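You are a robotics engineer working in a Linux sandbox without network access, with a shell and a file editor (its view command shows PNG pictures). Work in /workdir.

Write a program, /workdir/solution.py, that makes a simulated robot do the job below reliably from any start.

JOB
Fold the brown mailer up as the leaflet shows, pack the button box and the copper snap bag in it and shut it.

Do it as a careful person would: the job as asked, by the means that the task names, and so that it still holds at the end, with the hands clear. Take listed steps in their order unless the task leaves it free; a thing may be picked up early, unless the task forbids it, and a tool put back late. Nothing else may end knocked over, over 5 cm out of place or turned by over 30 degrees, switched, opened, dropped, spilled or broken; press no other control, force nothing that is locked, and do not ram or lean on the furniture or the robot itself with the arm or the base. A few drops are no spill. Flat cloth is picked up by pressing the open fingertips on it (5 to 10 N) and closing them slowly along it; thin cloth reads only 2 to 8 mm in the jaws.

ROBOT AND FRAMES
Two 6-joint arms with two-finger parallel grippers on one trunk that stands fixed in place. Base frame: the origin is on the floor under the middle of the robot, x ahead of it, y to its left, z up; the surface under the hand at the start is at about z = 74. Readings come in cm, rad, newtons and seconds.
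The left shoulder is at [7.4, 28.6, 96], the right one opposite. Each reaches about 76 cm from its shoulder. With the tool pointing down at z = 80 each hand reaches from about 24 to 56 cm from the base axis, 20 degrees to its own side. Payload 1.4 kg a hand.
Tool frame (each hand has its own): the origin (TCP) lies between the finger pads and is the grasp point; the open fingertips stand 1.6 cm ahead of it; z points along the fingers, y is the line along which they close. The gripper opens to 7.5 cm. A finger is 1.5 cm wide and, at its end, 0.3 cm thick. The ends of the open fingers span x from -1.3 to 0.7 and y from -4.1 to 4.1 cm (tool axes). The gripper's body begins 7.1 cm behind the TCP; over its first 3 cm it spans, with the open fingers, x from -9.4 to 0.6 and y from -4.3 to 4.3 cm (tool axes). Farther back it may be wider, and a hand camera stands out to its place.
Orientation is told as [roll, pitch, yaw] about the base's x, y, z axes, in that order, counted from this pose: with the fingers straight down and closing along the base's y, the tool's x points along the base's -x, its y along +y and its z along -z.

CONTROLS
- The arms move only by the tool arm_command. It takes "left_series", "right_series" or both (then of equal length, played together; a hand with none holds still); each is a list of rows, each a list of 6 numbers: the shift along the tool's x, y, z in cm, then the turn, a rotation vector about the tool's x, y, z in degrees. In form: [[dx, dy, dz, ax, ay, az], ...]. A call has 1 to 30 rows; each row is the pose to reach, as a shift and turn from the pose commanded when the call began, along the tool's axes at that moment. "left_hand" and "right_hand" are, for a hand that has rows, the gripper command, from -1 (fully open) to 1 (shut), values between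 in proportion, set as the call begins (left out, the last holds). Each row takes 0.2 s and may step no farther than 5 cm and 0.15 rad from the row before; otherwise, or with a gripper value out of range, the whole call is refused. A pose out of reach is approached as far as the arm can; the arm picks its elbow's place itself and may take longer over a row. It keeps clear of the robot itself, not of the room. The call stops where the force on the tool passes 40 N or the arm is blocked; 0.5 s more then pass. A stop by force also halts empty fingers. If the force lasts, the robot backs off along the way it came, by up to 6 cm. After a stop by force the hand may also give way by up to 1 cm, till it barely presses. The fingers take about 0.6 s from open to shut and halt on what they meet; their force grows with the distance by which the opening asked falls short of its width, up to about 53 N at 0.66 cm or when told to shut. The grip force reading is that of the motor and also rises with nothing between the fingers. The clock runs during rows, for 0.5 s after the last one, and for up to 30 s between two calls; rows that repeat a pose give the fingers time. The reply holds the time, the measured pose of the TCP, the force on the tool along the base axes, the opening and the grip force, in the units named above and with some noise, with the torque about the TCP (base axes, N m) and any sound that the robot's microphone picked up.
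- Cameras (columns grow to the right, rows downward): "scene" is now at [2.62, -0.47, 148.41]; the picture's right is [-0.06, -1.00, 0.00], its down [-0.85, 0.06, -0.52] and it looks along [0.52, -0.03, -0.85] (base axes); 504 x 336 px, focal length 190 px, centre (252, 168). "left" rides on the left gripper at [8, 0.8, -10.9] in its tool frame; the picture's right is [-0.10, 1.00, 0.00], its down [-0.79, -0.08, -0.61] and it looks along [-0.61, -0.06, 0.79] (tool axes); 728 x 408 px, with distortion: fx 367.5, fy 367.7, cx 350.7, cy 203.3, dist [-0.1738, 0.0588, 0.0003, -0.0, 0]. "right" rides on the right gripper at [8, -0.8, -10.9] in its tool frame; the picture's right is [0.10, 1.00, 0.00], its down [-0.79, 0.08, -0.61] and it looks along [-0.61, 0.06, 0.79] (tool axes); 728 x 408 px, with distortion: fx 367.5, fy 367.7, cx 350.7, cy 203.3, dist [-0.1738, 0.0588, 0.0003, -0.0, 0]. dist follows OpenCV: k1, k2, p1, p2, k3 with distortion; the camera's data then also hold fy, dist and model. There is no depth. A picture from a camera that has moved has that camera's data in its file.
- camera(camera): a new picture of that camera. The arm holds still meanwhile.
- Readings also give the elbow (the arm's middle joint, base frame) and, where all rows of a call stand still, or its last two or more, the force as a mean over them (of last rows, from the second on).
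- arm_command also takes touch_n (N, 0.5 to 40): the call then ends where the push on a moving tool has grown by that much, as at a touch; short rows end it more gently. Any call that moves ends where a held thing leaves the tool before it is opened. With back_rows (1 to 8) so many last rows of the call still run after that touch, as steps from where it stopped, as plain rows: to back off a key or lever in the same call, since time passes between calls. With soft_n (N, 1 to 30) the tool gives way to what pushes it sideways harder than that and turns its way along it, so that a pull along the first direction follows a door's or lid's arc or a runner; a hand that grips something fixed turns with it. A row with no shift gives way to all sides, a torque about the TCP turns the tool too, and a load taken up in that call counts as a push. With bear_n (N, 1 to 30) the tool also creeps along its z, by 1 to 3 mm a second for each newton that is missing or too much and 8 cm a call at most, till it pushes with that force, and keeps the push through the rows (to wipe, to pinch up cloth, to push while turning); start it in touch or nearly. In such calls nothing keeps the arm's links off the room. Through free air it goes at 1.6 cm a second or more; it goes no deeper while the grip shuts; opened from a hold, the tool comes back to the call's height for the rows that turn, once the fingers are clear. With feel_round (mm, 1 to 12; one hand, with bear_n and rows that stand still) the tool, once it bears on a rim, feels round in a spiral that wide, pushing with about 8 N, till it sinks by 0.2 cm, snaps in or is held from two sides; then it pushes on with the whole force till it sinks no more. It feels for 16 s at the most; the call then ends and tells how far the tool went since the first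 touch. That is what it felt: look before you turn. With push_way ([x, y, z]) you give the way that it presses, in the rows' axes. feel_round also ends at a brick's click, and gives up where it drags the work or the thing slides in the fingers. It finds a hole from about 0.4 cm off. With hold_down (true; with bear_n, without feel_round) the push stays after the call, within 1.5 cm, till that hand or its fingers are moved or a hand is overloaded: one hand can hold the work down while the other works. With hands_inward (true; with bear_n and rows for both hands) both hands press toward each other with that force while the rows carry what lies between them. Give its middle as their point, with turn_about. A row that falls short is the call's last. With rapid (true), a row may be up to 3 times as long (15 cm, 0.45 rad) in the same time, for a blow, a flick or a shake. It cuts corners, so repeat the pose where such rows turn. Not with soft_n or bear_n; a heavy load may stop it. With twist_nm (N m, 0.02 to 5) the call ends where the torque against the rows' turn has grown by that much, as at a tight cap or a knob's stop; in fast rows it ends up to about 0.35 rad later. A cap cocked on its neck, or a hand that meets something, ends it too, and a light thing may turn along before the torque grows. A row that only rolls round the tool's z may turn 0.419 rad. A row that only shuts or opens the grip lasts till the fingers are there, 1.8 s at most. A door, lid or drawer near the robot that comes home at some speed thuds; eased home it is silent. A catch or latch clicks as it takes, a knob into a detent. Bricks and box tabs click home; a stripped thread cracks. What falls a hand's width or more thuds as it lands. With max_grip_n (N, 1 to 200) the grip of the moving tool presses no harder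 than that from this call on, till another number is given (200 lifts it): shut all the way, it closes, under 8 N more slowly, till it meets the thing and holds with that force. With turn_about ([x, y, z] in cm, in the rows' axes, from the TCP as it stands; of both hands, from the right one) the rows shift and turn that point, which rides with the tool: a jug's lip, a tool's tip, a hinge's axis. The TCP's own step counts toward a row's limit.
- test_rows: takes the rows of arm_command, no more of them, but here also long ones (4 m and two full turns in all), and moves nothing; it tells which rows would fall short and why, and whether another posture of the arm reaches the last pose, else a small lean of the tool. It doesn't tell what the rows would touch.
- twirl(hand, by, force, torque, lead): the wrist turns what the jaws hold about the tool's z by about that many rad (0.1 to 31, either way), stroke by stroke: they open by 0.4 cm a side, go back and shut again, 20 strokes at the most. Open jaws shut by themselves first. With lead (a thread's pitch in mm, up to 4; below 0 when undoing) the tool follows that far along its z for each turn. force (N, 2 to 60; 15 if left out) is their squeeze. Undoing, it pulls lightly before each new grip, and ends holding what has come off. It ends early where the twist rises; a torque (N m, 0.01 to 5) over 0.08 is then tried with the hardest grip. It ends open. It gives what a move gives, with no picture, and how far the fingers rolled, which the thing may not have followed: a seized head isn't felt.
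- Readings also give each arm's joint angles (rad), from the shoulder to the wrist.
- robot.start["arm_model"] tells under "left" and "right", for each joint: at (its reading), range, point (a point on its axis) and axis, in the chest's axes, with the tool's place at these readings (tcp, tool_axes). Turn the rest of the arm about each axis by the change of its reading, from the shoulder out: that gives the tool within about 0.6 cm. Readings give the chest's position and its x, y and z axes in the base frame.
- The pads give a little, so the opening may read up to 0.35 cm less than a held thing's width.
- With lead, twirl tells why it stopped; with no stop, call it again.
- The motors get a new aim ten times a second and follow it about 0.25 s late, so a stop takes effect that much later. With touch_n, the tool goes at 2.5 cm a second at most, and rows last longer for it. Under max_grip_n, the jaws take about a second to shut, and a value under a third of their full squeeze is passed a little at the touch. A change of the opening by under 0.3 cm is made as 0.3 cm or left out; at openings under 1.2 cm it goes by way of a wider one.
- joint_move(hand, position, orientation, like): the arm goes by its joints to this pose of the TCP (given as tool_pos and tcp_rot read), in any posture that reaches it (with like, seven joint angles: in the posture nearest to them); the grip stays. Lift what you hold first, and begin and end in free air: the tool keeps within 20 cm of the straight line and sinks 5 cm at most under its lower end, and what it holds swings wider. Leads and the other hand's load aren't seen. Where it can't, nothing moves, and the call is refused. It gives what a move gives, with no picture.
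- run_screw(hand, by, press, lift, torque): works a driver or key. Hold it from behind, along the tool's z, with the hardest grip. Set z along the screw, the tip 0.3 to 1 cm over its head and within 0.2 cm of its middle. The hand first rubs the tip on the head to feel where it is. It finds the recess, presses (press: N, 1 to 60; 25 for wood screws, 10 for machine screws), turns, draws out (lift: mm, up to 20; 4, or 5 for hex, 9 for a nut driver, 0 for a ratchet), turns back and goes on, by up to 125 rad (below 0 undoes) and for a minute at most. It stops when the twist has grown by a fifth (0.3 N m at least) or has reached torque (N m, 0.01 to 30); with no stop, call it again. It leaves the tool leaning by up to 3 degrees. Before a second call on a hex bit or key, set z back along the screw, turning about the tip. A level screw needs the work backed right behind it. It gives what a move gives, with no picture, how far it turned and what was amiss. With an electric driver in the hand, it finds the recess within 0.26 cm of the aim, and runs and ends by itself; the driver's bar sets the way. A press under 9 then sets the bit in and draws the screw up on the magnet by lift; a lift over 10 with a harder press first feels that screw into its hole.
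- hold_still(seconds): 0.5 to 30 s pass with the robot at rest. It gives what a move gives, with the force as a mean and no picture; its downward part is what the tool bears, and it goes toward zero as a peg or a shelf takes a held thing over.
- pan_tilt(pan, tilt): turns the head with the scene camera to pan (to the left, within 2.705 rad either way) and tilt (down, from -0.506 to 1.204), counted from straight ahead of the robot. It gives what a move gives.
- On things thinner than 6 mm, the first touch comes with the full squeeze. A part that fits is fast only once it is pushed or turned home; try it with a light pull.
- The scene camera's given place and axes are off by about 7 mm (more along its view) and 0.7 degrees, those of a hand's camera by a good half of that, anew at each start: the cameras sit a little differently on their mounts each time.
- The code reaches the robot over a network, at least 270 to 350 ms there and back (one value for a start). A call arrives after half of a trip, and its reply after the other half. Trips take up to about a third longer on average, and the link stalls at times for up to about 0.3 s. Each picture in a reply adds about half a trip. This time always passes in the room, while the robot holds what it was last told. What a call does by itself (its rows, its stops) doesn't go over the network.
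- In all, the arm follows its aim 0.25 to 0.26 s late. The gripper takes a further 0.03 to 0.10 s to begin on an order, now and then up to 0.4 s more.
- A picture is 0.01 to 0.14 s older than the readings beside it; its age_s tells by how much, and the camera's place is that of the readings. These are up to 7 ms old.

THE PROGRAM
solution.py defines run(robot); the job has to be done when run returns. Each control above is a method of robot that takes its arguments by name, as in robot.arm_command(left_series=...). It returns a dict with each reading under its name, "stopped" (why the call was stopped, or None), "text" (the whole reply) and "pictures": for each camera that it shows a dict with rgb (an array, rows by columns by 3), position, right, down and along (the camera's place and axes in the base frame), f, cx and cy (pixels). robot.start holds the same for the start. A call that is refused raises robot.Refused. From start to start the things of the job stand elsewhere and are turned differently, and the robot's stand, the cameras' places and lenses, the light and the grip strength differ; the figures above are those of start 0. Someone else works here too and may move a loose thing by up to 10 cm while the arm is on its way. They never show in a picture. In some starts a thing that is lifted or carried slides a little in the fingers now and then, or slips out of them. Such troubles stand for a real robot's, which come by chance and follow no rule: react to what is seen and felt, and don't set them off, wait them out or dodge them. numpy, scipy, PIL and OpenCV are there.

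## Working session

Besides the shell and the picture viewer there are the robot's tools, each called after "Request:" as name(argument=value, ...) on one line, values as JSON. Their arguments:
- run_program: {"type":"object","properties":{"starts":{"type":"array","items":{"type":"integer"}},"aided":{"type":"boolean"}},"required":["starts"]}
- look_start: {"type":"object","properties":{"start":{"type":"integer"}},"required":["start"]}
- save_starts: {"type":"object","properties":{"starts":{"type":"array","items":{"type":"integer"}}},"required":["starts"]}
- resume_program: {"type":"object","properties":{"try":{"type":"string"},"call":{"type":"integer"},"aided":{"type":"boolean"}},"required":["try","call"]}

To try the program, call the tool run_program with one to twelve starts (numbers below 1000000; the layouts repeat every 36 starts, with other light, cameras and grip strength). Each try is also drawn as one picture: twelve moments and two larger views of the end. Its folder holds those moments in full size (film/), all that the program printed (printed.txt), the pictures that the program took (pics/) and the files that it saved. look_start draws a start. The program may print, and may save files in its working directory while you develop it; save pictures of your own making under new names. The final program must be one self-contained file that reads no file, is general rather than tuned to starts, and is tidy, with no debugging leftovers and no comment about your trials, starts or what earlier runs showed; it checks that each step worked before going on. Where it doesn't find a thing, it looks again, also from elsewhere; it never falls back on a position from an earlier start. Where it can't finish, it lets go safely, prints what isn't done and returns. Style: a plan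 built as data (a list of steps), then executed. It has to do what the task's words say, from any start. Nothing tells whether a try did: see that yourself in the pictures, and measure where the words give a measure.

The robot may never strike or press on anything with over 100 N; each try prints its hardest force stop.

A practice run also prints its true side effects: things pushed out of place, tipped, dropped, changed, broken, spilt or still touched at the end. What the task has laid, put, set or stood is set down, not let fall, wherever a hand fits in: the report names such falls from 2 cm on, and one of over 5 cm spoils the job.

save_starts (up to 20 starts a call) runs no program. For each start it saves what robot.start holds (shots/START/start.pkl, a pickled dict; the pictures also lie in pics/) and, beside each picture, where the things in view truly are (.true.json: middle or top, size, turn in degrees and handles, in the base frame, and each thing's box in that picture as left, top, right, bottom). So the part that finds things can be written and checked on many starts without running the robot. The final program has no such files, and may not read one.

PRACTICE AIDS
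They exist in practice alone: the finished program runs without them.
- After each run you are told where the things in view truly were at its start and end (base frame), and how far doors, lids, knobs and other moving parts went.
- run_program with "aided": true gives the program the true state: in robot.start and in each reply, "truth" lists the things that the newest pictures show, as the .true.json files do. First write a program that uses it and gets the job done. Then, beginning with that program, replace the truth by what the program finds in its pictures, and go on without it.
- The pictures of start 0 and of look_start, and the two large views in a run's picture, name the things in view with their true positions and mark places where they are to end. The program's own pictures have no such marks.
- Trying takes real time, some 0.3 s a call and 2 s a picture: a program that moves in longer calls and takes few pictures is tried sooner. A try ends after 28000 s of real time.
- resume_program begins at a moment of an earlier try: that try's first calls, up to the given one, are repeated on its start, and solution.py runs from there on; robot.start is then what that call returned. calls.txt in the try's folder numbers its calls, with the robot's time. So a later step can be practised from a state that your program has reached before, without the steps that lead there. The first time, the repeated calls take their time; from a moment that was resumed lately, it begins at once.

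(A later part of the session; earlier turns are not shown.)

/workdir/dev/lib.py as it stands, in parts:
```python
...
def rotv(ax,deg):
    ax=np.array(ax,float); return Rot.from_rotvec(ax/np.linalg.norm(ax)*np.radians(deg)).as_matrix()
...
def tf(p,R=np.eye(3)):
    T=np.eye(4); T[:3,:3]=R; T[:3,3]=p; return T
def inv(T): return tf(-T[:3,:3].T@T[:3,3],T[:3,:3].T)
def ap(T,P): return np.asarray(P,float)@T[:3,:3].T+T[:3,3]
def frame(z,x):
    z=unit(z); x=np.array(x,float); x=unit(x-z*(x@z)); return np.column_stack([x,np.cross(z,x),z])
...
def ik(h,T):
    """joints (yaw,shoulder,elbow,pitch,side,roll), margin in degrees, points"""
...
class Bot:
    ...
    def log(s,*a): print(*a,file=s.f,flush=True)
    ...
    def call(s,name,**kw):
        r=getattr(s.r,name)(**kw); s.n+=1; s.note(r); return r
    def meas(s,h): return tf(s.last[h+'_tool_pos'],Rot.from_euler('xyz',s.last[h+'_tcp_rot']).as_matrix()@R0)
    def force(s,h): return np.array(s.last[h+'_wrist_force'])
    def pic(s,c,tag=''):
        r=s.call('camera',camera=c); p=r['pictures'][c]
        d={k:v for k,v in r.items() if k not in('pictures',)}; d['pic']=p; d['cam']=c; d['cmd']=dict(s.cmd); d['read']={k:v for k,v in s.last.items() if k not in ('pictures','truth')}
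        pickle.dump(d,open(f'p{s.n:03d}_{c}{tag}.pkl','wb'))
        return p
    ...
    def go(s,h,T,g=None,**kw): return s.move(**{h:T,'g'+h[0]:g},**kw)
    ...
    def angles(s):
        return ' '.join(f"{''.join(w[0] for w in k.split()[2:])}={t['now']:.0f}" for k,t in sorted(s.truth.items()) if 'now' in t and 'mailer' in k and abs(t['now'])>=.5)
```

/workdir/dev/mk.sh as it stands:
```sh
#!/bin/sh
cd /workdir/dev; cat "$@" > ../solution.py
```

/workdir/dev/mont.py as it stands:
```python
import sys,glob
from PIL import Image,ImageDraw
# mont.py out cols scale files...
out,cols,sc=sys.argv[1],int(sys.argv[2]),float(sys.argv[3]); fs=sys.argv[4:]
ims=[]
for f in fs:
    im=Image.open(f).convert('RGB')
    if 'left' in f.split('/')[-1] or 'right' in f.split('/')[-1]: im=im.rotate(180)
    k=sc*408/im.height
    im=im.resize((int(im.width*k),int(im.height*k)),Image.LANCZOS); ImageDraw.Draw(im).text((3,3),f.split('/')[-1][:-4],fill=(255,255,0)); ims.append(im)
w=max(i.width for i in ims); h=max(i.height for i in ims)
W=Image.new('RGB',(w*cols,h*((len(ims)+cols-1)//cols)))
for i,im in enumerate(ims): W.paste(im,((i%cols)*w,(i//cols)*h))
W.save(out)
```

```bash
cd /workdir; grep ">" $(ls -d runs/* | tail -1)/log.txt | cut -c1-110
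```

```text
> tilt 10 z -0.21205886593460832
>      tip [20.68  3.62 -0.22] F [ 4.62 -1.76  0.2 ]
>     row=1 tip [20.68  3.64  0.04] F [ 2.97  0.49 -2.2 ]
>     riw=1 row=0 rwt=1 tip [20.28  3.25  0.78] F [ 1.24  0.02 -2.  ]
>     riw=1 row=0 rwt=1 tip [19.94  3.48  1.68] F [ 0.68  0.18 -2.3 ]
>    free riw=1 row=0 rwt=1 tip [23.77  3.56  1.87] F [-1.24  2.67 -0.9 ]
> tilt 20 z -0.1307414066587711
>     riw=1 rwt=1 tip [20.67  3.85 -0.15] F [ 4.88 -2.72  2.6 ]
>     riw=1 row=1 rwt=1 tip [20.65  3.87  0.12] F [ 2.67  0.1  -2.9 ]
>     riw=1 row=4 rwt=2 tip [20.64  3.85  0.85] F [ 2.9   0.78 -2.  ]
>     riw=3 row=6 rwt=3 tip [20.54  3.87  1.64] F [ 3.45  1.03 -1.8 ]
>    free riw=1 rwt=1 tip [23.63  4.15  2.11] F [-1.81  3.65 -2.1 ]
> tilt 30 z -0.059390092666731675
>     riw=1 rwt=1 tip [21.98  4.26 -0.1 ] F [9.02 0.36 8.4 ]
>     riw=1 rwt=1 tip [20.81  4.    0.14] F [ 1.76  0.37 -1.8 ]
>     riw=1 rwt=1 tip [19.98  3.69  0.93] F [ 1.52 -0.63 -1.9 ]
>     riw=1 rwt=1 tip [19.83  3.74  1.71] F [ 1.46 -0.43 -3.4 ]
>    free riw=1 rwt=1 tip [23.66  4.19  2.08] F [-0.86  1.63 -0.3 ]
> tilt 40 z -0.017654566877610023
>     riw=1 rwt=1 tip [20.8   4.24  0.01] F [ 8.06 -0.31  7.1 ]
>     riw=1 rwt=1 tip [20.82  4.26  0.08] F [ 6.24  2.2  -1.5 ]
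>     riw=1 row=2 rwt=1 tip [20.81  4.18  0.71] F [ 3.81  1.24 -2.5 ]
>     riw=1 row=0 rwt=1 tip [19.78  3.77  1.75] F [ 0.12 -1.21 -0.8 ]
>    free riw=1 row=0 rwt=1 tip [23.68  3.96  2.11] F [-0.06  1.75 -2.4 ]
> tilt 60 z -0.02257007723747506
>     riw=2 row=3 rwt=2 tip [19.79  4.38  0.06] F [2.7  0.73 1.1 ]
>     riw=2 row=5 rwt=2 tip [19.63  4.29  0.62] F [ 0.27  1.31 -2.2 ]
>     riw=3 row=7 rwt=4 tip [19.55  4.24  1.3 ] F [ 0.62  1.93 -2.7 ]
>     riw=4 row=9 rwt=5 tip [19.49  4.26  2.11] F [-0.    2.69 -4.1 ]
>    free riw=1 rwt=1 tip [23.74  3.88  2.37] F [-2.25 -3.2   2.9 ]
> tilt 70 z 0.042229160576297886
>     riw=1 tip [20.84  4.61  0.03] F [15.68 -3.23  7.6 ]
>     riw=1 tip [20.84  4.63  0.1 ] F [11.76  1.31 -0.7 ]
>     riw=2 rwt=2 tip [20.86  4.66  0.39] F [ 8.41  1.85 -3.9 ]
>     riw=6 rwt=5 tip [20.74  4.66  1.2 ] F [ 9.61  2.39 -3.  ]
>    free riw=1 row=0 rwt=0 tip [23.82  3.85  2.23] F [-2.28 -2.69  1.4 ]
```

```bash
cd /workdir/dev; cat > e2.py <<'E'
def run(robot):
    b=Bot(robot)
    M=tf([36,1.3,74.0],rotv([0,0,1],-105.1))
    OFF={'left':np.array([-1.1,-.75,.35]),'right':np.array([.6,.3,-.2])}
    def P(h,p,z,x,tip=(0,0,1.6)):
        R=M[:3,:3]@frame(z,x); T=tf(ap(M,p)-R@np.array(tip)-OFF[h],R); m=ik(h,T)[1]
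        if m.min()<1: b.log('limit',m)
        return T
    def look(tag=''):
        b.log('>   ',tag,b.angles(),'tip',tipm(),'F',M[:3,:3].T@b.force('right'),b.last['right_finger_gap'],b.last['right_grasp_force'],b.truth['brown mailer']['centre'])
    tipm=lambda:ap(inv(M),ap(b.meas('right'),[0,-b.last['right_finger_gap']/2,1.6])+OFF['right'])
    b.pic('scene')
    # one handed on the right inner wall
    R=lambda p,t,g=7.5:P('right',p,[-np.sin(np.radians(t)),0,-np.cos(np.radians(t))],[0,-1,0],(0,g/2,1.6))
    b.go('right',R([14.6,3,3],3),-1); b.pic('right')
    b.go('right',R([14.6,3,-1.5],3),touch_n=8,step=.3,tag='table'); look()
    z=tipm()[2]
    b.go('right',R([14.6,3,z-1],3)); look(); b.pic('right')
    b.go('right',[R([14.6,3,z-1],3)]*6,-.6,max_grip_n=8); look(); b.pic('right')
    for t in (15,30,45):
        b.go('right',R([14.6,3,z-1],t,6.5),rstep=.06); look(); 
    b.pic('right')
    b.go('right',[b.cmd['right']]*3,-1); look()
    b.go('right',R([17,3,8],45)); look('free')
    b.go('left',P('left',[-5,0,4],[.3,0,-1],[0,-1,0]),1)
    b.go('left',P('left',[-5,0,-1],[.3,0,-1],[0,-1,0]),touch_n=8,step=.5,tag='hold')
    b.go('left',[b.cmd['left']]*4,bear_n=20,hold_down=True)
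    M[:2,3]=b.truth['brown mailer']['centre'][:2]
    tilt=60
    R=lambda p:P('right',p,[-np.sin(np.radians(tilt)),0,-np.cos(np.radians(tilt))],[0,-1,0],(0,-3.75,1.6))
    b.go('right',[R([24,3,4]),R([23,3,1.5])])
    b.go('right',R([23,3,-1.5]),touch_n=7,step=.3,tag='table'); z=tipm()[2]
    b.go('right',R([19.5,3,z+.05]),step=.3); look()
    for u,h in ((18,2),(16,4),(24,2),(17,1),(13,3),(22,3),(13,3),(10,4),(20,4),(10,4),(6,4),(20,6)):
        b.go('right',R([u,3,z+h]),step=1,tag=f'h{h}'); look(f'{u},{h}')
    b.pic('right')
    b.call('hold_still',seconds=30); look('wait')
E
./mk.sh lib.py e2.py
```

```text
(no output)
```

Request:
run_program(starts=[21], aided=true)

```text
start 21: the program ran to its end; ended at 97 s after 34 calls; force stops 2, the hardest at 47 N; side effects: order box is still touched; picture: runs/012_start21/film.png
truly, at the start (base frame, cm): brown mailer middle [36.0, 1.3, 74.1], turned -105.0 degrees; button box middle [47.9, -27.6, 74.9], turned 140.0 degrees; brown mailer inside top [36.4, 1.2, 74.3], turned -105.0 degrees; copper snap bag middle [57.6, 23.5, 74.9], turned 25.0 degrees; brown mailer right inner wall middle [31.2, -16.7, 74.1], turned to -0.0 degrees (shut 90.0, open 0.0); brown mailer right wall top middle [32.1, -13.5, 74.1], turned to -0.0 degrees (shut 90.0, open 0.0); brown mailer right outer wall middle [32.9, -10.2, 74.1], turned to -0.0 degrees (shut 90.0, open 0.0); brown mailer right back ear middle [41.0, -11.2, 74.1], turned to 0.0 degrees (shut 90.0, open 0.0); brown mailer right front ear middle [25.4, -7.0, 74.1], turned to -0.0 degrees (shut 90.0, open 0.0); brown mailer right lid wing middle [49.1, -12.5, 74.1], turned to 0.0 degrees (shut 90.0, open 0.0); brown mailer back wall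 middle [43.9, -0.8, 74.1], turned to -0.0 degrees (shut 90.0, open 0.0); brown mailer front wall middle [28.1, 3.4, 74.1], turned to 0.0 degrees (shut 90.0, open 0.0); brown mailer lid middle [51.7, -2.9, 74.1], turned to -0.0 degrees (shut 90.0, open 0.0); brown mailer tuck flap middle [59.1, -4.8, 74.1], turned to -0.0 degrees (shut 90.0, open 0.0); brown mailer left back ear middle [46.5, 9.6, 74.1], turned to 0.0 degrees (shut 90.0, open 0.0); brown mailer left outer wall middle [39.0, 12.8, 74.1], turned to -0.0 degrees (shut 90.0, open 0.0)
truly, at the end (base frame, cm): brown mailer middle [36.4, 1.9, 74.1], turned -105.0 degrees; brown mailer inside top [36.8, 1.8, 74.3], turned -105.0 degrees; copper snap bag middle [57.6, 23.5, 74.9], turned 25.0 degrees; brown mailer left outer wall middle [39.6, 13.4, 74.2], turned to 0.5 degrees (shut 90.0, open 0.0); brown mailer left back ear middle [47.0, 10.2, 74.2], turned to 0.2 degrees (shut 90.0, open 0.0); brown mailer back wall middle [44.4, -0.2, 74.2], turned to 0.1 degrees (shut 90.0, open 0.0); brown mailer right inner wall middle [31.6, -16.0, 74.2], turned to 0.5 degrees (shut 90.0, open 0.0); brown mailer left wall top middle [40.4, 16.7, 74.2], turned to -0.0 degrees (shut 90.0, open 0.0); brown mailer left front ear middle [31.5, 14.4, 74.2], turned to 0.2 degrees (shut 90.0, open 0.0); brown mailer right wall top middle [32.5, -12.8, 74.2], turned to 0.4 degrees (shut 90.0, open 0.0); brown mailer front wall middle [28.6, 4.1, 74.2], turned to 0.2 degrees (shut 90.0, open 0.0); brown mailer right outer wall middle [33.3, -9.6, 74.2], turned to 0.2 degrees (shut 90.0, open 0.0); brown mailer left inner wall middle [41.3, 19.9, 74.2], turned to -0.0 degrees (shut 90.0, open 0.0); brown mailer right back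 ear middle [41.4, -10.5, 74.2], turned to 0.0 degrees (shut 90.0, open 0.0); brown mailer left lid wing middle [54.7, 7.3, 74.2], turned to 0.1 degrees (shut 90.0, open 0.0); brown mailer lid middle [52.1, -2.3, 74.2], turned to -0.1 degrees (shut 90.0, open 0.0)
truly, parts that move: brown mailer right inner wall turns from 90 (shut) to 0 (open) degrees: -0 at the start, -0 to 1 on the way, 0.5 at the end; brown mailer right wall top turns from 90 (shut) to 0 (open) degrees: -0 at the start, -0 to 0.6 on the way, 0.4 at the end; brown mailer right outer wall turns from 90 (shut) to 0 (open) degrees: -0 at the start, -0.1 to 0.2 on the way, 0.2 at the end; brown mailer right back ear turns from 90 (shut) to 0 (open) degrees: 0 at the start, 0 to 0 on the way, 0 at the end; brown mailer right front ear turns from 90 (shut) to 0 (open) degrees: -0 at the start, -0 to -0 on the way, 0 at the end; brown mailer right lid wing turns from 90 (shut) to 0 (open) degrees: 0 at the start, 0 to 0 on the way, 0 at the end; brown mailer back wall turns from 90 (shut) to 0 (open) degrees: -0 at the start, -0 to 0.1 on the way, 0.1 at the end; brown mailer front wall turns from 90 (shut) to 0 (open) degrees: 0 at the start, 0 to 0.3 on the way, 0.2 at the end
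```

```bash
cd /workdir; R=$(ls -d runs/* | tail -1); grep -E ">|limit|reach|stop" $R/log.txt | cut -c1-130; python3 dev/mont.py v/a.png 3 .7 $(ls $R/pics/*_right.png | tail -5) $R/film/11*
```

```text
#4 t7.0 table r pos[ 33.81 -17.45  75.74] err[0.31 0.12 1.64] rerr[ 0.15 -0.46  0.43] F[-0.3 -0.4  2.3] gap7.49 stopped in row 15 
>      tip [21.87  3.31 -0.27] F [ 0.46 -0.19  2.3 ] 7.49 0.0 [36.0, 1.3, 74.2]
>      tip [21.82  3.29 -0.39] F [ 2.22 -2.09 10.1 ] 7.49 0.1 [36.0, 1.3, 74.2]
>      tip [21.08  3.26 -0.39] F [ 2.47 -2.23 10.3 ] 6.18 4.6 [35.9, 1.0, 74.2]
>      tip [21.03  3.3  -0.37] F [ 3.39  0.09 22.8 ] 6.11 0.0 [35.9, 1.1, 74.2]
#10 t15.8  r pos[ 34.03 -18.06  76.85] err[ 0.48 -0.69  4.16] rerr[ 0.78  3.36 -2.77] F[-4.  -6.9 23.2] gap6.08 stopped in row 5 (
>      tip [20.59  3.38 -0.24] F [ 7.7  -2.06 23.2 ] 6.08 0.1 [36.2, 1.8, 74.2]
#11 t17.6  r pos[ 33.77 -18.6   77.31] err[ 0.17 -1.41  5.55] rerr[-3.99  8.39 -4.22] F[ 0.4 -3.8  3.3] gap6.08 stopped in row 5 (
>      tip [20.69  3.05 -0.02] F [3.56 1.38 3.3 ] 6.08 0.0 [36.2, 1.8, 74.2]
>      tip [20.73  3.16 -0.03] F [2.26 1.23 4.4 ] 7.46 0.1 [36.2, 1.8, 74.2]
>    free  tip [22.13  3.37  2.03] F [-0.13  2.04 -3.3 ] 7.49 0.1 [36.2, 1.8, 74.2]
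#16 t28.4 hold l pos[38.9   7.45 75.85] err[0.38 0.13 1.67] rerr[ 0.15 -0.63  0.09] F[0.1 0.8 0.8] gap0.0 stopped in row 10 (left 
#19 t34.1 table r pos[ 32.9  -21.27  78.22] err[ 0.27 -0.16  1.47] rerr[-2.3  -0.33 -0.1 ] F[ 0.3 -1.1  0.5] gap7.49 stopped in ro
>      tip [20.89  3.43  0.03] F [15.21  2.34  7.4 ] 7.49 0.0 [36.2, 1.7, 74.1]
>    18,2  tip [20.75  3.45  0.19] F [16.44  3.19  3.4 ] 7.49 0.5 [36.2, 1.7, 74.1]
>    16,4 low=0 riw=1 rwt=1 tip [20.03  3.76  0.53] F [15.53  3.88 -0.8 ] 7.49 0.7 [36.4, 2.2, 74.1]
>    24,2 low=0 riw=1 rwt=0 tip [23.96  3.2   2.08] F [-1.89 -1.44  1.6 ] 7.49 0.1 [36.4, 2.2, 74.1]
>    17,1 low=0 riw=1 rwt=0 tip [16.97  3.55  1.19] F [1.76 0.37 2.1 ] 7.49 0.0 [36.4, 2.2, 74.1]
>    13,3 low=0 riw=1 rwt=0 tip [13.18  2.71  2.16] F [ 0.69  2.05 -1.4 ] 7.49 0.0 [36.4, 2.2, 74.1]
>    22,3 low=0 riw=1 rwt=0 tip [21.91  2.84  2.51] F [-1.01 -2.03 -1.1 ] 7.49 0.0 [36.4, 2.2, 74.1]
>    13,3 low=0 riw=1 rwt=0 tip [13.01  3.04  2.87] F [ 2.39 -1.94  3.6 ] 7.49 0.0 [36.4, 2.2, 74.1]
>    10,4 low=0 riw=1 rwt=0 tip [10.16  2.68  3.45] F [ 1.59 -2.06  1.  ] 7.49 0.0 [36.4, 2.2, 74.1]
>    20,4 low=0 riw=1 rwt=0 tip [19.9   2.74  3.39] F [-1.53 -0.1  -2.9 ] 7.49 0.0 [36.4, 2.1, 74.1]
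>    10,4 low=0 riw=1 rwt=0 tip [10.03  2.94  3.71] F [2.61 0.29 0.1 ] 7.49 0.1 [36.4, 2.1, 74.1]
>    6,4 low=0 riw=1 rwt=0 tip [6.14 2.81 3.56] F [ 2.1  -2.02  1.9 ] 7.49 0.0 [36.4, 2.1, 74.1]
>    20,6 low=0 riw=1 rwt=0 tip [19.82  2.62  5.29] F [-1.7  -1.39 -2.6 ] 7.49 0.3 [36.4, 2.1, 74.1]
>    wait low=0 riw=0 tip [19.81  2.9   5.42] F [-0.57  0.57 -2.  ] 7.49 0.1 [36.4, 1.9, 74.1]
```

View /workdir/v/a.png

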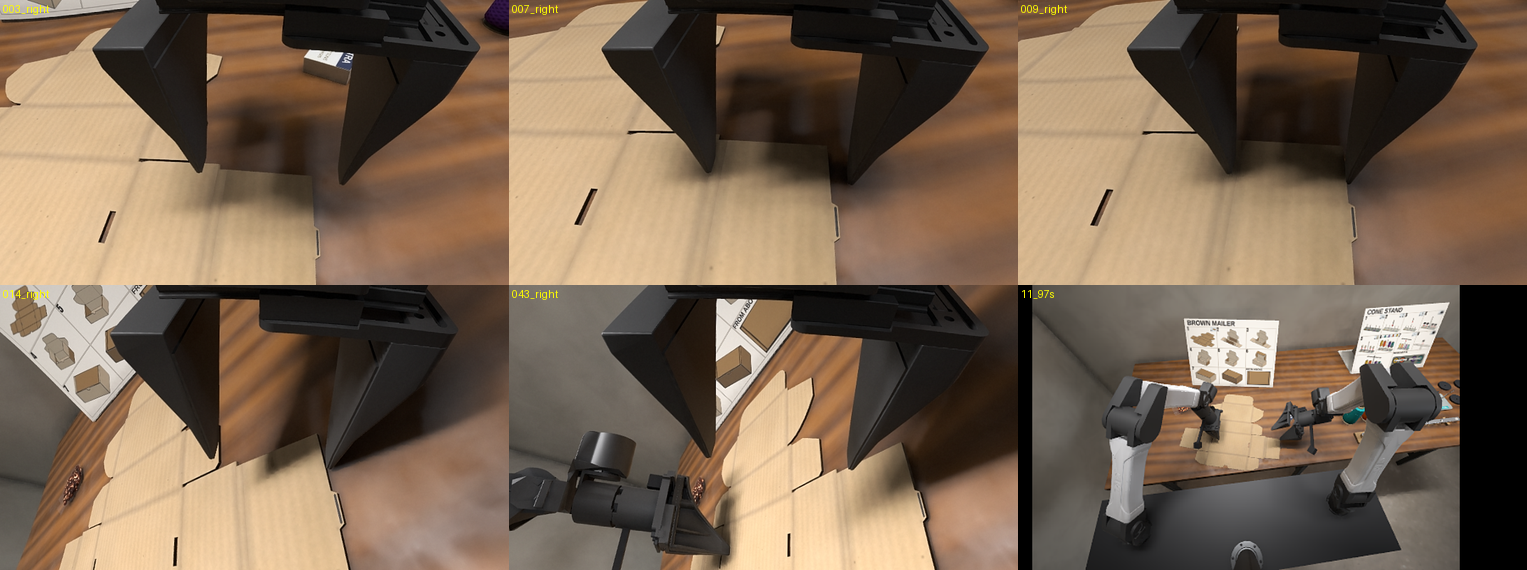

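```bash
cd /workdir/dev; cat > e2.py <<'E'
def run(robot):
    b=Bot(robot)
    M=tf([36,1.3,74.0],rotv([0,0,1],-105.1))
    OFF={'left':np.array([-1.1,-.75,.35]),'right':np.array([.6,.3,-.2])}
    def P(h,p,z,x,tip=(0,0,1.6)):
        R=M[:3,:3]@frame(z,x); T=tf(ap(M,p)-R@np.array(tip)-OFF[h],R); m=ik(h,T)[1]
        if m.min()<1: b.log('limit',m)
        return T
    def look(tag=''):
        b.log('>   ',tag,b.angles(),'tip',tipm(),'F',M[:3,:3].T@b.force('right'),b.last['right_finger_gap'],b.last['right_grasp_force'],b.truth['brown mailer']['centre'])
    tipm=lambda:ap(inv(M),ap(b.meas('right'),[0,-b.last['right_finger_gap']/2,1.6])+OFF['right'])
    b.pic('scene')
    R=lambda p,t,g=7.5:P('right',p,[-np.sin(np.radians(t)),0,-np.cos(np.radians(t))],[0,-1,0],(0,g/2,1.6))
    b.go('right',R([14.3,3,3],5),-1); b.pic('right')
    b.go('right',R([14.3,3,-1.5],5),touch_n=8,step=.3,tag='table'); look()
    z=0
    b.go('right',R([14.3,3,z-1.2],5)); look()
    b.go('right',[R([14.3,3,z-1.2],5)]*6,-.3,max_grip_n=8); look(); b.pic('right')
    for t in (-10,-25,-40):
        b.go('right',R([14.3,3,z-1.2],t,6.5),rstep=.06); look(); b.pic('right')
    b.go('right',[b.cmd['right']]*3,.3); look();  b.pic('right')
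    b.go('right',[b.cmd['right']]*3,1); look();  b.pic('right')
    b.go('right',[b.cmd['right']]*3,-1); look()
    b.go('right',R([12,3,8],-20)); look('free'); b.pic('right')
    b.call('hold_still',seconds=30); look('wait')
E
./mk.sh lib.py e2.py
```

```text
(no output)
```

Request:
run_program(starts=[21], aided=true)

```text
start 21: the program ran to its end; ended at 61 s after 21 calls; force stops 0; side effects: none; picture: runs/013_start21/film.png
truly, at the start (base frame, cm): brown mailer middle [36.0, 1.3, 74.1], turned -105.0 degrees; button box middle [47.9, -27.6, 74.9], turned 140.0 degrees; brown mailer inside top [36.4, 1.2, 74.3], turned -105.0 degrees; copper snap bag middle [57.6, 23.5, 74.9], turned 25.0 degrees; brown mailer right inner wall middle [31.2, -16.7, 74.1], turned to -0.0 degrees (shut 90.0, open 0.0); brown mailer right wall top middle [32.1, -13.5, 74.1], turned to -0.0 degrees (shut 90.0, open 0.0); brown mailer right outer wall middle [32.9, -10.2, 74.1], turned to -0.0 degrees (shut 90.0, open 0.0); brown mailer right back ear middle [41.0, -11.2, 74.1], turned to 0.0 degrees (shut 90.0, open 0.0); brown mailer right front ear middle [25.4, -7.0, 74.1], turned to -0.0 degrees (shut 90.0, open 0.0); brown mailer right lid wing middle [49.1, -12.5, 74.1], turned to 0.0 degrees (shut 90.0, open 0.0); brown mailer back wall middle [43.9, -0.8, 74.1], turned to -0.0 degrees (shut 90.0, open 0.0); brown mailer front wall middle [28.1, 3.4, 74.1], turned to 0.0 degrees (shut 90.0, open 0.0); brown mailer lid middle [51.7, -2.9, 74.1], turned to -0.0 degrees (shut 90.0, open 0.0); brown mailer tuck flap middle [59.1, -4.8, 74.1], turned to -0.0 degrees (shut 90.0, open 0.0); brown mailer left back ear middle [46.5, 9.6, 74.1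], turned to 0.0 degrees (shut 90.0, open 0.0); brown mailer left outer wall middle [39.0, 12.8, 74.1], turned to -0.0 degrees (shut 90.0, open 0.0)
truly, at the end (base frame, cm): brown mailer middle [36.1, 1.4, 74.2], turned -106.0 degrees; button box middle [47.9, -27.6, 74.9], turned 140.0 degrees; brown mailer inside top [36.5, 1.3, 74.3], turned -106.0 degrees; copper snap bag middle [57.6, 23.5, 74.9], turned 25.0 degrees; brown mailer right wall top middle [31.9, -13.3, 74.2], turned to -1.4 degrees (shut 90.0, open 0.0); brown mailer right inner wall middle [31.0, -16.5, 74.2], turned to 2.3 degrees (shut 90.0, open 0.0); brown mailer right outer wall middle [32.9, -10.1, 74.2], turned to 0.0 degrees (shut 90.0, open 0.0); brown mailer right back ear middle [40.9, -11.2, 74.2], turned to 0.0 degrees (shut 90.0, open 0.0); brown mailer right front ear middle [25.4, -6.8, 74.2], turned to -0.0 degrees (shut 90.0, open 0.0); brown mailer right lid wing middle [49.0, -12.6, 74.2], turned to 0.0 degrees (shut 90.0, open 0.0); brown mailer back wall middle [44.0, -0.9, 74.2], turned to -0.0 degrees (shut 90.0, open 0.0); brown mailer front wall middle [28.2, 3.6, 74.2], turned to -0.0 degrees (shut 90.0, open 0.0); brown mailer lid middle [51.7, -3.1, 74.2], turned to 0.0 degrees (shut 90.0, open 0.0); brown mailer tuck flap middle [59.1, -5.2, 74.2], turned to -0.0 degrees (shut 90.0, open 0.0); brown mailer left back ear middle [46.8, 9.5, 74.2], turned to 0.1 degrees (shut 90.0, open 0.0); brown mailer left outer wall middle [39.4, 12.8, 74.2], turned to 0.1 degrees (shut 90.0, open 0.0)
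truly, parts that move: brown mailer right inner wall turns from 90 (shut) to 0 (open) degrees: -0 at the start, -0 to 11.6 on the way, 2.3 at the end; brown mailer right wall top turns from 90 (shut) to 0 (open) degrees: -0 at the start, -1.8 to 3.3 on the way, -1.4 at the end; brown mailer right outer wall turns from 90 (shut) to 0 (open) degrees: -0 at the start, -0.1 to -0 on the way, 0 at the end; brown mailer right back ear turns from 90 (shut) to 0 (open) degrees: 0 at the start, 0 to 0 on the way, 0 at the end; brown mailer right front ear turns from 90 (shut) to 0 (open) degrees: -0 at the start, -0 to -0 on the way, -0 at the end; brown mailer right lid wing turns from 90 (shut) to 0 (open) degrees: 0 at the start, 0 to 0 on the way, 0 at the end; brown mailer back wall turns from 90 (shut) to 0 (open) degrees: -0 at the start, -0 to -0 on the way, -0 at the end; brown mailer front wall turns from 90 (shut) to 0 (open) degrees: 0 at the start, 0 to 0 on the way, -0 at the end
```

```bash
cd /workdir; R=$(ls -d runs/* | tail -1); grep -E ">|limit|reach|stop" $R/log.txt | cut -c1-130; python3 dev/mont.py v/a.png 3 .7 $(ls $R/pics/*_right.png | tail -7 | head -6)
```

```text
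#4 t6.8 table r pos[ 33.86 -17.33  75.86] err[ 0.3  -0.    1.89] rerr[-0.05 -0.58  0.32] F[-0.7  0.2  1.6] gap7.49 stopped in row 
>      tip [21.69  3.33 -0.27] F [-0.01 -0.73  1.6 ] 7.49 0.0 [36.0, 1.3, 74.1]
>      tip [21.65  3.32 -0.39] F [ 1.33 -1.09 11.3 ] 7.49 0.0 [36.0, 1.3, 74.1]
>     riw=0 tip [20.87  3.17 -0.35] F [ 2.06 -1.1  12.1 ] 4.99 4.1 [36.1, 1.1, 74.2]
>     riw=12 rwt=3 tip [20.64  3.04  1.09] F [ 4.61 -2.49  7.6 ] 4.99 4.4 [36.1, 1.2, 74.2]
>     riw=2 rwt=-2 tip [20.04  2.87  2.22] F [ 2.91 -2.32  4.3 ] 4.9 0.1 [36.1, 1.2, 74.2]
>     riw=2 rwt=-2 tip [19.28  2.81  3.34] F [ 5.5  -3.49  3.4 ] 4.9 0.1 [36.1, 1.2, 74.2]
>     riw=2 rwt=-1 tip [17.89  3.08  1.98] F [ 3.34 -2.    1.9 ] 2.53 0.1 [36.1, 1.2, 74.2]
>     riw=2 rwt=-1 tip [16.91  3.1   1.16] F [ 0.61 -0.35  0.1 ] 0.06 0.1 [36.1, 1.2, 74.2]
>     riw=2 rwt=-2 tip [20.93  3.16  5.28] F [1.04 0.38 3.7 ] 7.46 0.1 [36.1, 1.2, 74.2]
>    free riw=2 rwt=-1 tip [18.98  2.94 10.25] F [-1.07  1.27 -0.3 ] 7.49 0.0 [36.1, 1.4, 74.2]
>    wait riw=2 rwt=-1 tip [19.08  2.96 10.27] F [-1.56  1.96 -0.6 ] 7.49 0.1 [36.1, 1.4, 74.2]
```

View /workdir/v/a.png

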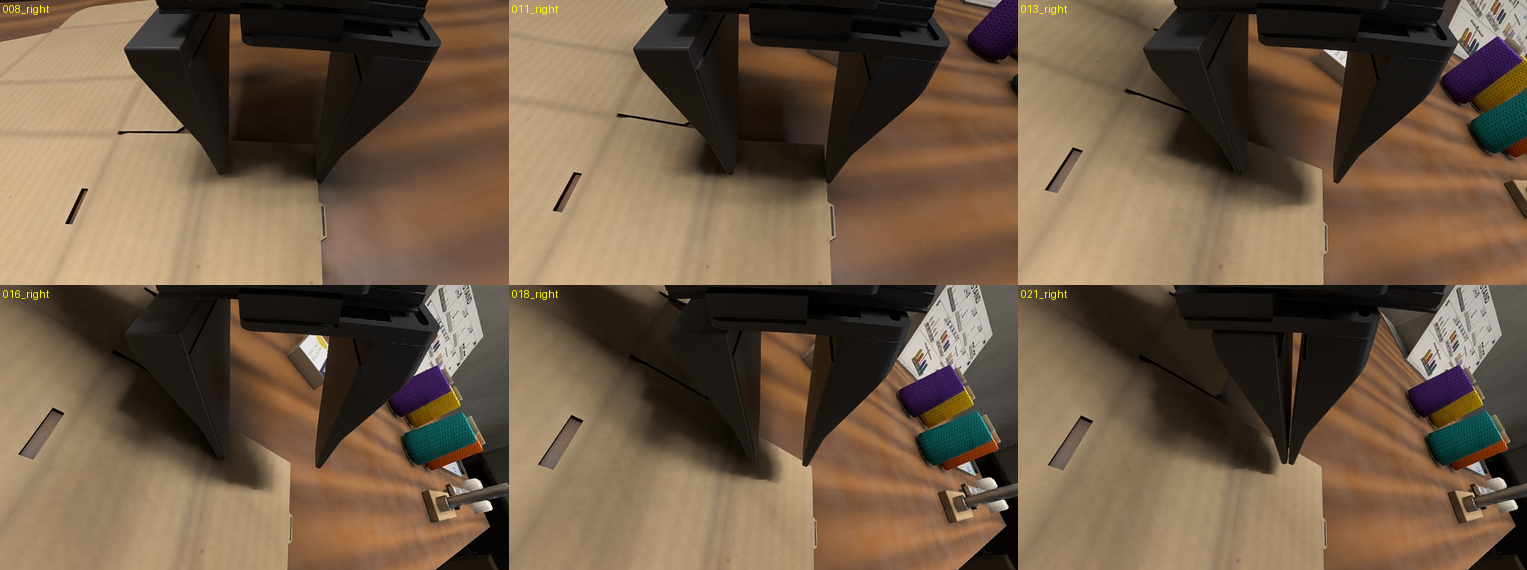

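```bash
cd /workdir/dev; cat > e2.py <<'E'
def run(robot):
    b=Bot(robot)
    M=tf([36,1.3,74.0],rotv([0,0,1],-105.1))
    OFF={'left':np.array([-1.1,-.75,.35]),'right':np.array([.6,.3,-.2])}
    def P(h,p,z,x,tip=(0,0,1.6)):
        R=M[:3,:3]@frame(z,x); T=tf(ap(M,p)-R@np.array(tip)-OFF[h],R); m=ik(h,T)[1]
        if m.min()<1: b.log('limit',m)
        return T
    def look(tag=''):
        b.log('>   ',tag,b.angles(),'tip',tipm(),'F',M[:3,:3].T@b.force('right'),b.last['right_finger_gap'],b.last['right_grasp_force'],b.truth['brown mailer']['centre'])
    tipm=lambda:ap(inv(M),ap(b.meas('right'),[0,-b.last['right_finger_gap']/2,1.6])+OFF['right'])
    b.pic('scene')
    R=lambda p,t,g=7.5:P('right',p,[-np.sin(np.radians(t)),0,-np.cos(np.radians(t))],[0,-1,0],(0,g/2,1.6))
    b.go('right',R([13.8,3,3],4),-1); b.pic('right')
    b.go('right',R([13.8,3,-1.5],4),touch_n=8,step=.3,tag='table'); look()
    z=0
    b.go('right',R([13.8,3,z-1.6],4)); look()
    b.go('right',[R([13.8,3,z-1.6],4)]*8,1,max_grip_n=3); look(); b.pic('right')
    for t in (-10,-25,-40):
        b.go('right',R([13.8,3,z-1.9],t,6.8),rstep=.06); look(); b.pic('right')
    b.go('right',[b.cmd['right']]*3,-1,max_grip_n=200); look()
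    b.go('right',R([14,3,8],-20)); look('free'); b.pic('right')
    b.go('left',P('left',[-5,0,4],[.3,0,-1],[0,-1,0]),1)
    b.go('left',P('left',[-5,0,-1],[.3,0,-1],[0,-1,0]),touch_n=8,step=.5,tag='hold')
    b.go('left',[b.cmd['left']]*4,bear_n=20,hold_down=True)
    M[:2,3]=b.truth['brown mailer']['centre'][:2]
    tilt=55
    R=lambda p:P('right',p,[-np.sin(np.radians(tilt)),0,-np.cos(np.radians(tilt))],[0,-1,0],(0,-3.75,1.6))
    b.go('right',[R([24,3,6]),R([23,3,1.5])])
    b.go('right',R([23,3,-1.5]),touch_n=7,step=.3,tag='table'); z=tipm()[2]
    b.go('right',R([19.5,3,z+.1]),step=.3); look()
    for u,h in ((18,2),(16,4),(24,2),(17,1),(13,3),(22,3),(13,3),(10,4),(20,4),(10,4),(6,4),(20,6)):
        b.go('right',R([u,3,z+h]),step=1,tag=f'h{h}'); look(f'{u},{h}')
    b.pic('right')
    b.call('hold_still',seconds=30); look('wait')
E
./mk.sh lib.py e2.py
```

```text
(no output)
```

Request:
run_program(starts=[21], aided=true)

```text
start 21: the program ran to its end; ended at 107 s after 36 calls; force stops 0; side effects: order box is still touched; picture: runs/014_start21/film.png
truly, at the start (base frame, cm): brown mailer middle [36.0, 1.3, 74.1], turned -105.0 degrees; button box middle [47.9, -27.6, 74.9], turned 140.0 degrees; brown mailer inside top [36.4, 1.2, 74.3], turned -105.0 degrees; copper snap bag middle [57.6, 23.5, 74.9], turned 25.0 degrees; brown mailer right inner wall middle [31.2, -16.7, 74.1], turned to -0.0 degrees (shut 90.0, open 0.0); brown mailer right wall top middle [32.1, -13.5, 74.1], turned to -0.0 degrees (shut 90.0, open 0.0); brown mailer right outer wall middle [32.9, -10.2, 74.1], turned to -0.0 degrees (shut 90.0, open 0.0); brown mailer right back ear middle [41.0, -11.2, 74.1], turned to 0.0 degrees (shut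 90.0, open 0.0); brown mailer right front ear middle [25.4, -7.0, 74.1], turned to -0.0 degrees (shut 90.0, open 0.0); brown mailer right lid wing middle [49.1, -12.5, 74.1], turned to 0.0 degrees (shut 90.0, open 0.0); brown mailer back wall middle [43.9, -0.8, 74.1], turned to -0.0 degrees (shut 90.0, open 0.0); brown mailer front wall middle [28.1, 3.4, 74.1], turned to 0.0 degrees (shut 90.0, open 0.0); brown mailer lid middle [51.7, -2.9, 74.1], turned to -0.0 degrees (shut 90.0, open 0.0); brown mailer tuck flap middle [59.1, -4.8, 74.1], turned to -0.0 degrees (shut 90.0, open 0.0); brown mailer left back ear middle [46.5, 9.6, 74.1], turned to 0.0 degrees (shut 90.0, open 0.0); brown mailer left outer wall middle [39.0, 12.8, 74.1], turned to -0.0 degrees (shut 90.0, open 0.0)
truly, at the end (base frame, cm): brown mailer middle [36.1, 1.4, 74.1], turned -105.0 degrees; brown mailer inside top [36.5, 1.3, 74.3], turned -105.0 degrees; copper snap bag middle [57.6, 23.5, 74.9], turned 25.0 degrees; brown mailer left outer wall middle [39.3, 12.9, 74.2], turned to 0.1 degrees (shut 90.0, open 0.0); brown mailer left back ear middle [46.7, 9.6, 74.2], turned to 0.0 degrees (shut 90.0, open 0.0); brown mailer right inner wall middle [31.2, -16.5, 74.9], turned to 8.7 degrees (shut 90.0, open 0.0); brown mailer back wall middle [44.0, -0.8, 74.1], turned to 0.0 degrees (shut 90.0, open 0.0); brown mailer left wall top middle [40.2, 16.1, 74.2], turned to -0.0 degrees (shut 90.0, open 0.0); brown mailer left front ear middle [31.2, 13.9, 74.2], turned to 0.0 degrees (shut 90.0, open 0.0); brown mailer right wall top middle [32.0, -13.3, 74.3], turned to 0.7 degrees (shut 90.0, open 0.0); brown mailer front wall middle [28.2, 3.6, 74.2], turned to 0.0 degrees (shut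 90.0, open 0.0); brown mailer right outer wall middle [32.9, -10.1, 74.2], turned to 1.6 degrees (shut 90.0, open 0.0); brown mailer left inner wall middle [41.0, 19.3, 74.2], turned to -0.0 degrees (shut 90.0, open 0.0); brown mailer right back ear middle [41.0, -11.1, 74.2], turned to 0.0 degrees (shut 90.0, open 0.0); brown mailer left lid wing middle [54.4, 6.6, 74.2], turned to 0.0 degrees (shut 90.0, open 0.0); brown mailer lid middle [51.8, -2.9, 74.2], turned to -0.0 degrees (shut 90.0, open 0.0)
truly, parts that move: brown mailer right inner wall turns from 90 (shut) to 0 (open) degrees: -0 at the start, -0 to 20.2 on the way, 8.7 at the end; brown mailer right wall top turns from 90 (shut) to 0 (open) degrees: -0 at the start, -1.6 to 9.6 on the way, 0.7 at the end; brown mailer right outer wall turns from 90 (shut) to 0 (open) degrees: -0 at the start, -0.2 to 15.9 on the way, 1.6 at the end; brown mailer right back ear turns from 90 (shut) to 0 (open) degrees: 0 at the start, 0 to 0 on the way, 0 at the end; brown mailer right front ear turns from 90 (shut) to 0 (open) degrees: -0 at the start, -0 to -0 on the way, 0 at the end; brown mailer right lid wing turns from 90 (shut) to 0 (open) degrees: 0 at the start, 0 to 0 on the way, 0 at the end; brown mailer back wall turns from 90 (shut) to 0 (open) degrees: -0 at the start, -0 to 0.1 on the way, 0 at the end; brown mailer front wall turns from 90 (shut) to 0 (open) degrees: 0 at the start, 0 to 0 on the way, 0 at the end
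```

```bash
cd /workdir; R=$(ls -d runs/* | tail -1); grep -E ">|limit|reach|stop" $R/log.txt | cut -c1-130; python3 dev/mont.py v/a.png 3 .7 $(ls $R/pics/*_right.png | tail -6 | head -6)
```

```text
#4 t6.9 table r pos[ 34.09 -16.88  75.79] err[ 0.39 -0.06  1.76] rerr[-0.11 -0.68  0.09] F[-0.3  0.1  1.9] gap7.49 stopped in row 
>      tip [21.23  3.42 -0.27] F [-0.02 -0.32  1.9 ] 7.49 0.0 [36.0, 1.3, 74.1]
>      tip [21.18  3.41 -0.42] F [ 1.99 -2.78 13.1 ] 7.49 0.1 [36.0, 1.3, 74.1]
>      tip [20.95  3.38 -0.42] F [ 1.81 -3.65 12.9 ] 6.69 3.4 [35.9, 1.1, 74.2]
>     riw=10 rwt=4 tip [20.44  3.29  1.01] F [ 3.06 -1.35 11.  ] 5.86 4.6 [36.1, 1.4, 74.2]
>     riw=20 rwt=10 tip [19.93  3.14  2.58] F [ 4.01 -1.82  6.9 ] 5.86 2.9 [36.1, 1.4, 74.2]
>     riw=6 tip [18.14  3.25  2.75] F [ 2.89 -1.5   3.8 ] 4.06 0.0 [36.1, 1.4, 74.2]
>     riw=6 rwt=-2 tip [20.58  3.39  5.27] F [-0.6   1.08  3.5 ] 7.46 0.0 [36.0, 1.4, 74.2]
>    free riw=6 rwt=-2 tip [21.    3.15 10.25] F [-1.69  0.89 -0.2 ] 7.49 0.1 [36.1, 1.7, 74.2]
#18 t36.3 hold l pos[38.92  7.45 75.83] err[0.4  0.13 1.65] rerr[ 0.12 -0.75 -0.08] F[-0.4  0.7  0.6] gap0.0 stopped in row 10 (le
#21 t43.9 table r pos[ 33.03 -21.2   78.14] err[ 0.41 -0.42  1.45] rerr[-0.9  -0.7  -0.49] F[-0.5  0.   1.3] gap7.46 stopped in ro
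>     riw=9 row=1 rwt=1 tip [19.83  3.55  0.09] F [ 1.91  1.76 -0.2 ] 7.49 0.3 [36.1, 1.6, 74.1]
>    18,2 riw=12 row=7 rwt=4 tip [18.32  3.33  1.6 ] F [ 0.86  2.2  -2.8 ] 7.49 0.2 [36.1, 1.6, 74.1]
>    16,4 riw=16 row=16 rwt=7 tip [16.69  3.24  3.29] F [ 2.31  2.18 -2.8 ] 7.49 1.0 [36.1, 1.6, 74.1]
>    24,2 riw=9 row=2 rwt=1 tip [24.15  3.14  2.  ] F [-1.77 -3.79  2.  ] 7.49 0.2 [36.1, 1.6, 74.1]
>    17,1 riw=9 row=2 rwt=1 tip [17.13  3.6   1.35] F [0.94 0.36 3.5 ] 7.49 0.1 [36.1, 1.6, 74.1]
>    13,3 riw=9 row=2 rwt=1 tip [13.53  2.62  2.42] F [ 1.16  0.31 -2.6 ] 7.49 0.0 [36.1, 1.6, 74.1]
>    22,3 riw=9 row=2 rwt=1 tip [22.16  2.84  2.58] F [-1.4  -2.86 -0.7 ] 7.49 0.1 [36.1, 1.6, 74.1]
>    13,3 riw=9 row=2 rwt=1 tip [13.36  3.03  3.11] F [ 2.05 -1.83  0.8 ] 7.49 0.1 [36.1, 1.6, 74.1]
>    10,4 riw=9 row=2 rwt=1 tip [10.48  2.82  3.73] F [ 1.06 -0.85  0.2 ] 7.49 0.1 [36.1, 1.6, 74.1]
>    20,4 riw=9 row=2 rwt=1 tip [20.19  2.97  3.54] F [-0.46  0.19 -1.6 ] 7.49 0.1 [36.1, 1.5, 74.1]
>    10,4 riw=9 row=2 rwt=1 tip [10.32  3.03  4.05] F [ 1.47 -1.99  2.5 ] 7.49 0.0 [36.1, 1.5, 74.1]
>    6,4 riw=9 row=2 rwt=1 tip [6.38 3.01 4.01] F [ 2.16 -2.63  0.8 ] 7.49 0.0 [36.1, 1.5, 74.1]
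>    20,6 riw=9 row=2 rwt=1 tip [20.15  2.87  5.5 ] F [-1.81 -1.73 -0.5 ] 7.49 0.1 [36.1, 1.5, 74.1]
>    wait riw=9 row=2 rwt=1 tip [20.21  3.05  5.62] F [-1.08  0.95 -1.1 ] 7.49 0.1 [36.1, 1.4, 74.1]
```

View /workdir/v/a.png

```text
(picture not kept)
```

```bash
cd /workdir/dev; cat > e2.py <<'E'
def run(robot):
    b=Bot(robot)
    M=tf([36.1,1.6,74.0],rotv([0,0,1],-105.1))
    OFF={'left':np.array([-1.1,-.75,.35]),'right':np.array([.6,.3,-.2])}
    def P(h,p,z,x,tip=(0,0,1.6)):
        R=M[:3,:3]@frame(z,x); T=tf(ap(M,p)-R@np.array(tip)-OFF[h],R); m=ik(h,T)[1]
        if m.min()<1: b.log('limit',m)
        return T
    def look(tag=''):
        b.log('>   ',tag,b.angles(),'tip',tipm(),'F',M[:3,:3].T@b.force('right'))
    tipm=lambda:ap(inv(M),ap(b.meas('right'),[0,-b.last['right_finger_gap']/2,1.6])+OFF['right'])
    b.pic('scene')
    R=lambda p,tilt=55:P('right',p,[-np.sin(np.radians(tilt)),0,-np.cos(np.radians(tilt))],[0,-1,0],(0,-3.75,1.6))
    for u,h in ((17,1),(15,2),(13,3),(24,3),(22,1),(17,1),(13,2),(11,3),(22,3),(17,1),(11,3),(8,4),(20,4)):
        b.go('right',R([u,2,h]),step=1,tag=f'h{h}'); look(f'{u},{h}')
    b.pic('right')
    b.call('hold_still',seconds=30); look('wait')
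E
./mk.sh lib.py e2.py
```

```text
(no output)
```

Request:
resume_program(try="014_start21", call=22, aided=true)

```text
start 21: the program ran to its end; ended at 106 s after 16 calls; force stops 0; side effects: order box is still touched; order box right inner is still touched; picture: runs/015_start21/film.png
truly, at the start (base frame, cm): brown mailer middle [36.0, 1.3, 74.1], turned -105.0 degrees; button box middle [47.9, -27.6, 74.9], turned 140.0 degrees; brown mailer inside top [36.4, 1.2, 74.3], turned -105.0 degrees; copper snap bag middle [57.6, 23.5, 74.9], turned 25.0 degrees; brown mailer right inner wall middle [31.2, -16.7, 74.1], turned to -0.0 degrees (shut 90.0, open 0.0); brown mailer right wall top middle [32.1, -13.5, 74.1], turned to -0.0 degrees (shut 90.0, open 0.0); brown mailer right outer wall middle [32.9, -10.2, 74.1], turned to -0.0 degrees (shut 90.0, open 0.0); brown mailer right back ear middle [41.0, -11.2, 74.1], turned to 0.0 degrees (shut 90.0, open 0.0); brown mailer right front ear middle [25.4, -7.0, 74.1], turned to -0.0 degrees (shut 90.0, open 0.0); brown mailer right lid wing middle [49.1, -12.5, 74.1], turned to 0.0 degrees (shut 90.0, open 0.0); brown mailer back wall middle [43.9, -0.8, 74.1], turned to -0.0 degrees (shut 90.0, open 0.0); brown mailer front wall middle [28.1, 3.4, 74.1], turned to 0.0 degrees (shut 90.0, open 0.0); brown mailer lid middle [51.7, -2.9, 74.1], turned to -0.0 degrees (shut 90.0, open 0.0); brown mailer tuck flap middle [59.1, -4.8, 74.1], turned to -0.0 degrees (shut 90.0, open 0.0); brown mailer left back ear middle [46.5, 9.6, 74.1], turned to 0.0 degrees (shut 90.0, open 0.0); brown mailer left outer wall middle [39.0, 12.8, 74.1], turned to -0.0 degrees (shut 90.0, open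 0.0)
truly, at the end (base frame, cm): brown mailer middle [36.2, 1.8, 74.1], turned -107.0 degrees; button box middle [47.9, -27.6, 74.9], turned 140.0 degrees; brown mailer inside top [36.6, 1.6, 74.3], turned -107.0 degrees; copper snap bag middle [57.6, 23.5, 74.9], turned 25.0 degrees; brown mailer right inner wall middle [31.0, -15.5, 77.1], turned to 9.3 degrees (shut 90.0, open 0.0); brown mailer left outer wall middle [39.6, 13.2, 74.2], turned to 0.1 degrees (shut 90.0, open 0.0); brown mailer right wall top middle [31.8, -12.7, 75.8], turned to 1.4 degrees (shut 90.0, open 0.0); brown mailer left back ear middle [47.0, 9.7, 74.2], turned to 0.1 degrees (shut 90.0, open 0.0); brown mailer back wall middle [44.1, -0.6, 74.1], turned to 0.0 degrees (shut 90.0, open 0.0); brown mailer left wall top middle [40.6, 16.4, 74.2], turned to -0.0 degrees (shut 90.0, open 0.0); brown mailer right outer wall middle [32.8, -9.5, 74.9], turned to 14.5 degrees (shut 90.0, open 0.0); brown mailer left front ear middle [31.6, 14.4, 74.2], turned to 0.0 degrees (shut 90.0, open 0.0); brown mailer front wall middle [28.4, 4.1, 74.2], turned to 0.1 degrees (shut 90.0, open 0.0); brown mailer left inner wall middle [41.6, 19.5, 74.2], turned to -0.0 degrees (shut 90.0, open 0.0); brown mailer right back ear middle [40.8, -10.9, 74.2], turned to 0.3 degrees (shut 90.0, open 0.0); brown mailer right front ear middle [25.4, -6.2, 74.2], turned to 0.2 degrees (shut 90.0, open 0.0)
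truly, parts that move: brown mailer right inner wall turns from 90 (shut) to 0 (open) degrees: -0 at the start, -0 to 20.2 on the way, 9.3 at the end; brown mailer right wall top turns from 90 (shut) to 0 (open) degrees: -0 at the start, -1.6 to 9.6 on the way, 1.4 at the end; brown mailer right outer wall turns from 90 (shut) to 0 (open) degrees: -0 at the start, -0.2 to 24.8 on the way, 14.5 at the end; brown mailer right back ear turns from 90 (shut) to 0 (open) degrees: 0 at the start, 0 to 0.3 on the way, 0.3 at the end; brown mailer right front ear turns from 90 (shut) to 0 (open) degrees: -0 at the start, -0 to 0.2 on the way, 0.2 at the end; brown mailer right lid wing turns from 90 (shut) to 0 (open) degrees: 0 at the start, 0 to 0 on the way, 0 at the end; brown mailer back wall turns from 90 (shut) to 0 (open) degrees: -0 at the start, -0 to 0.1 on the way, 0 at the end; brown mailer front wall turns from 90 (shut) to 0 (open) degrees: 0 at the start, 0 to 0.1 on the way, 0.1 at the end
```

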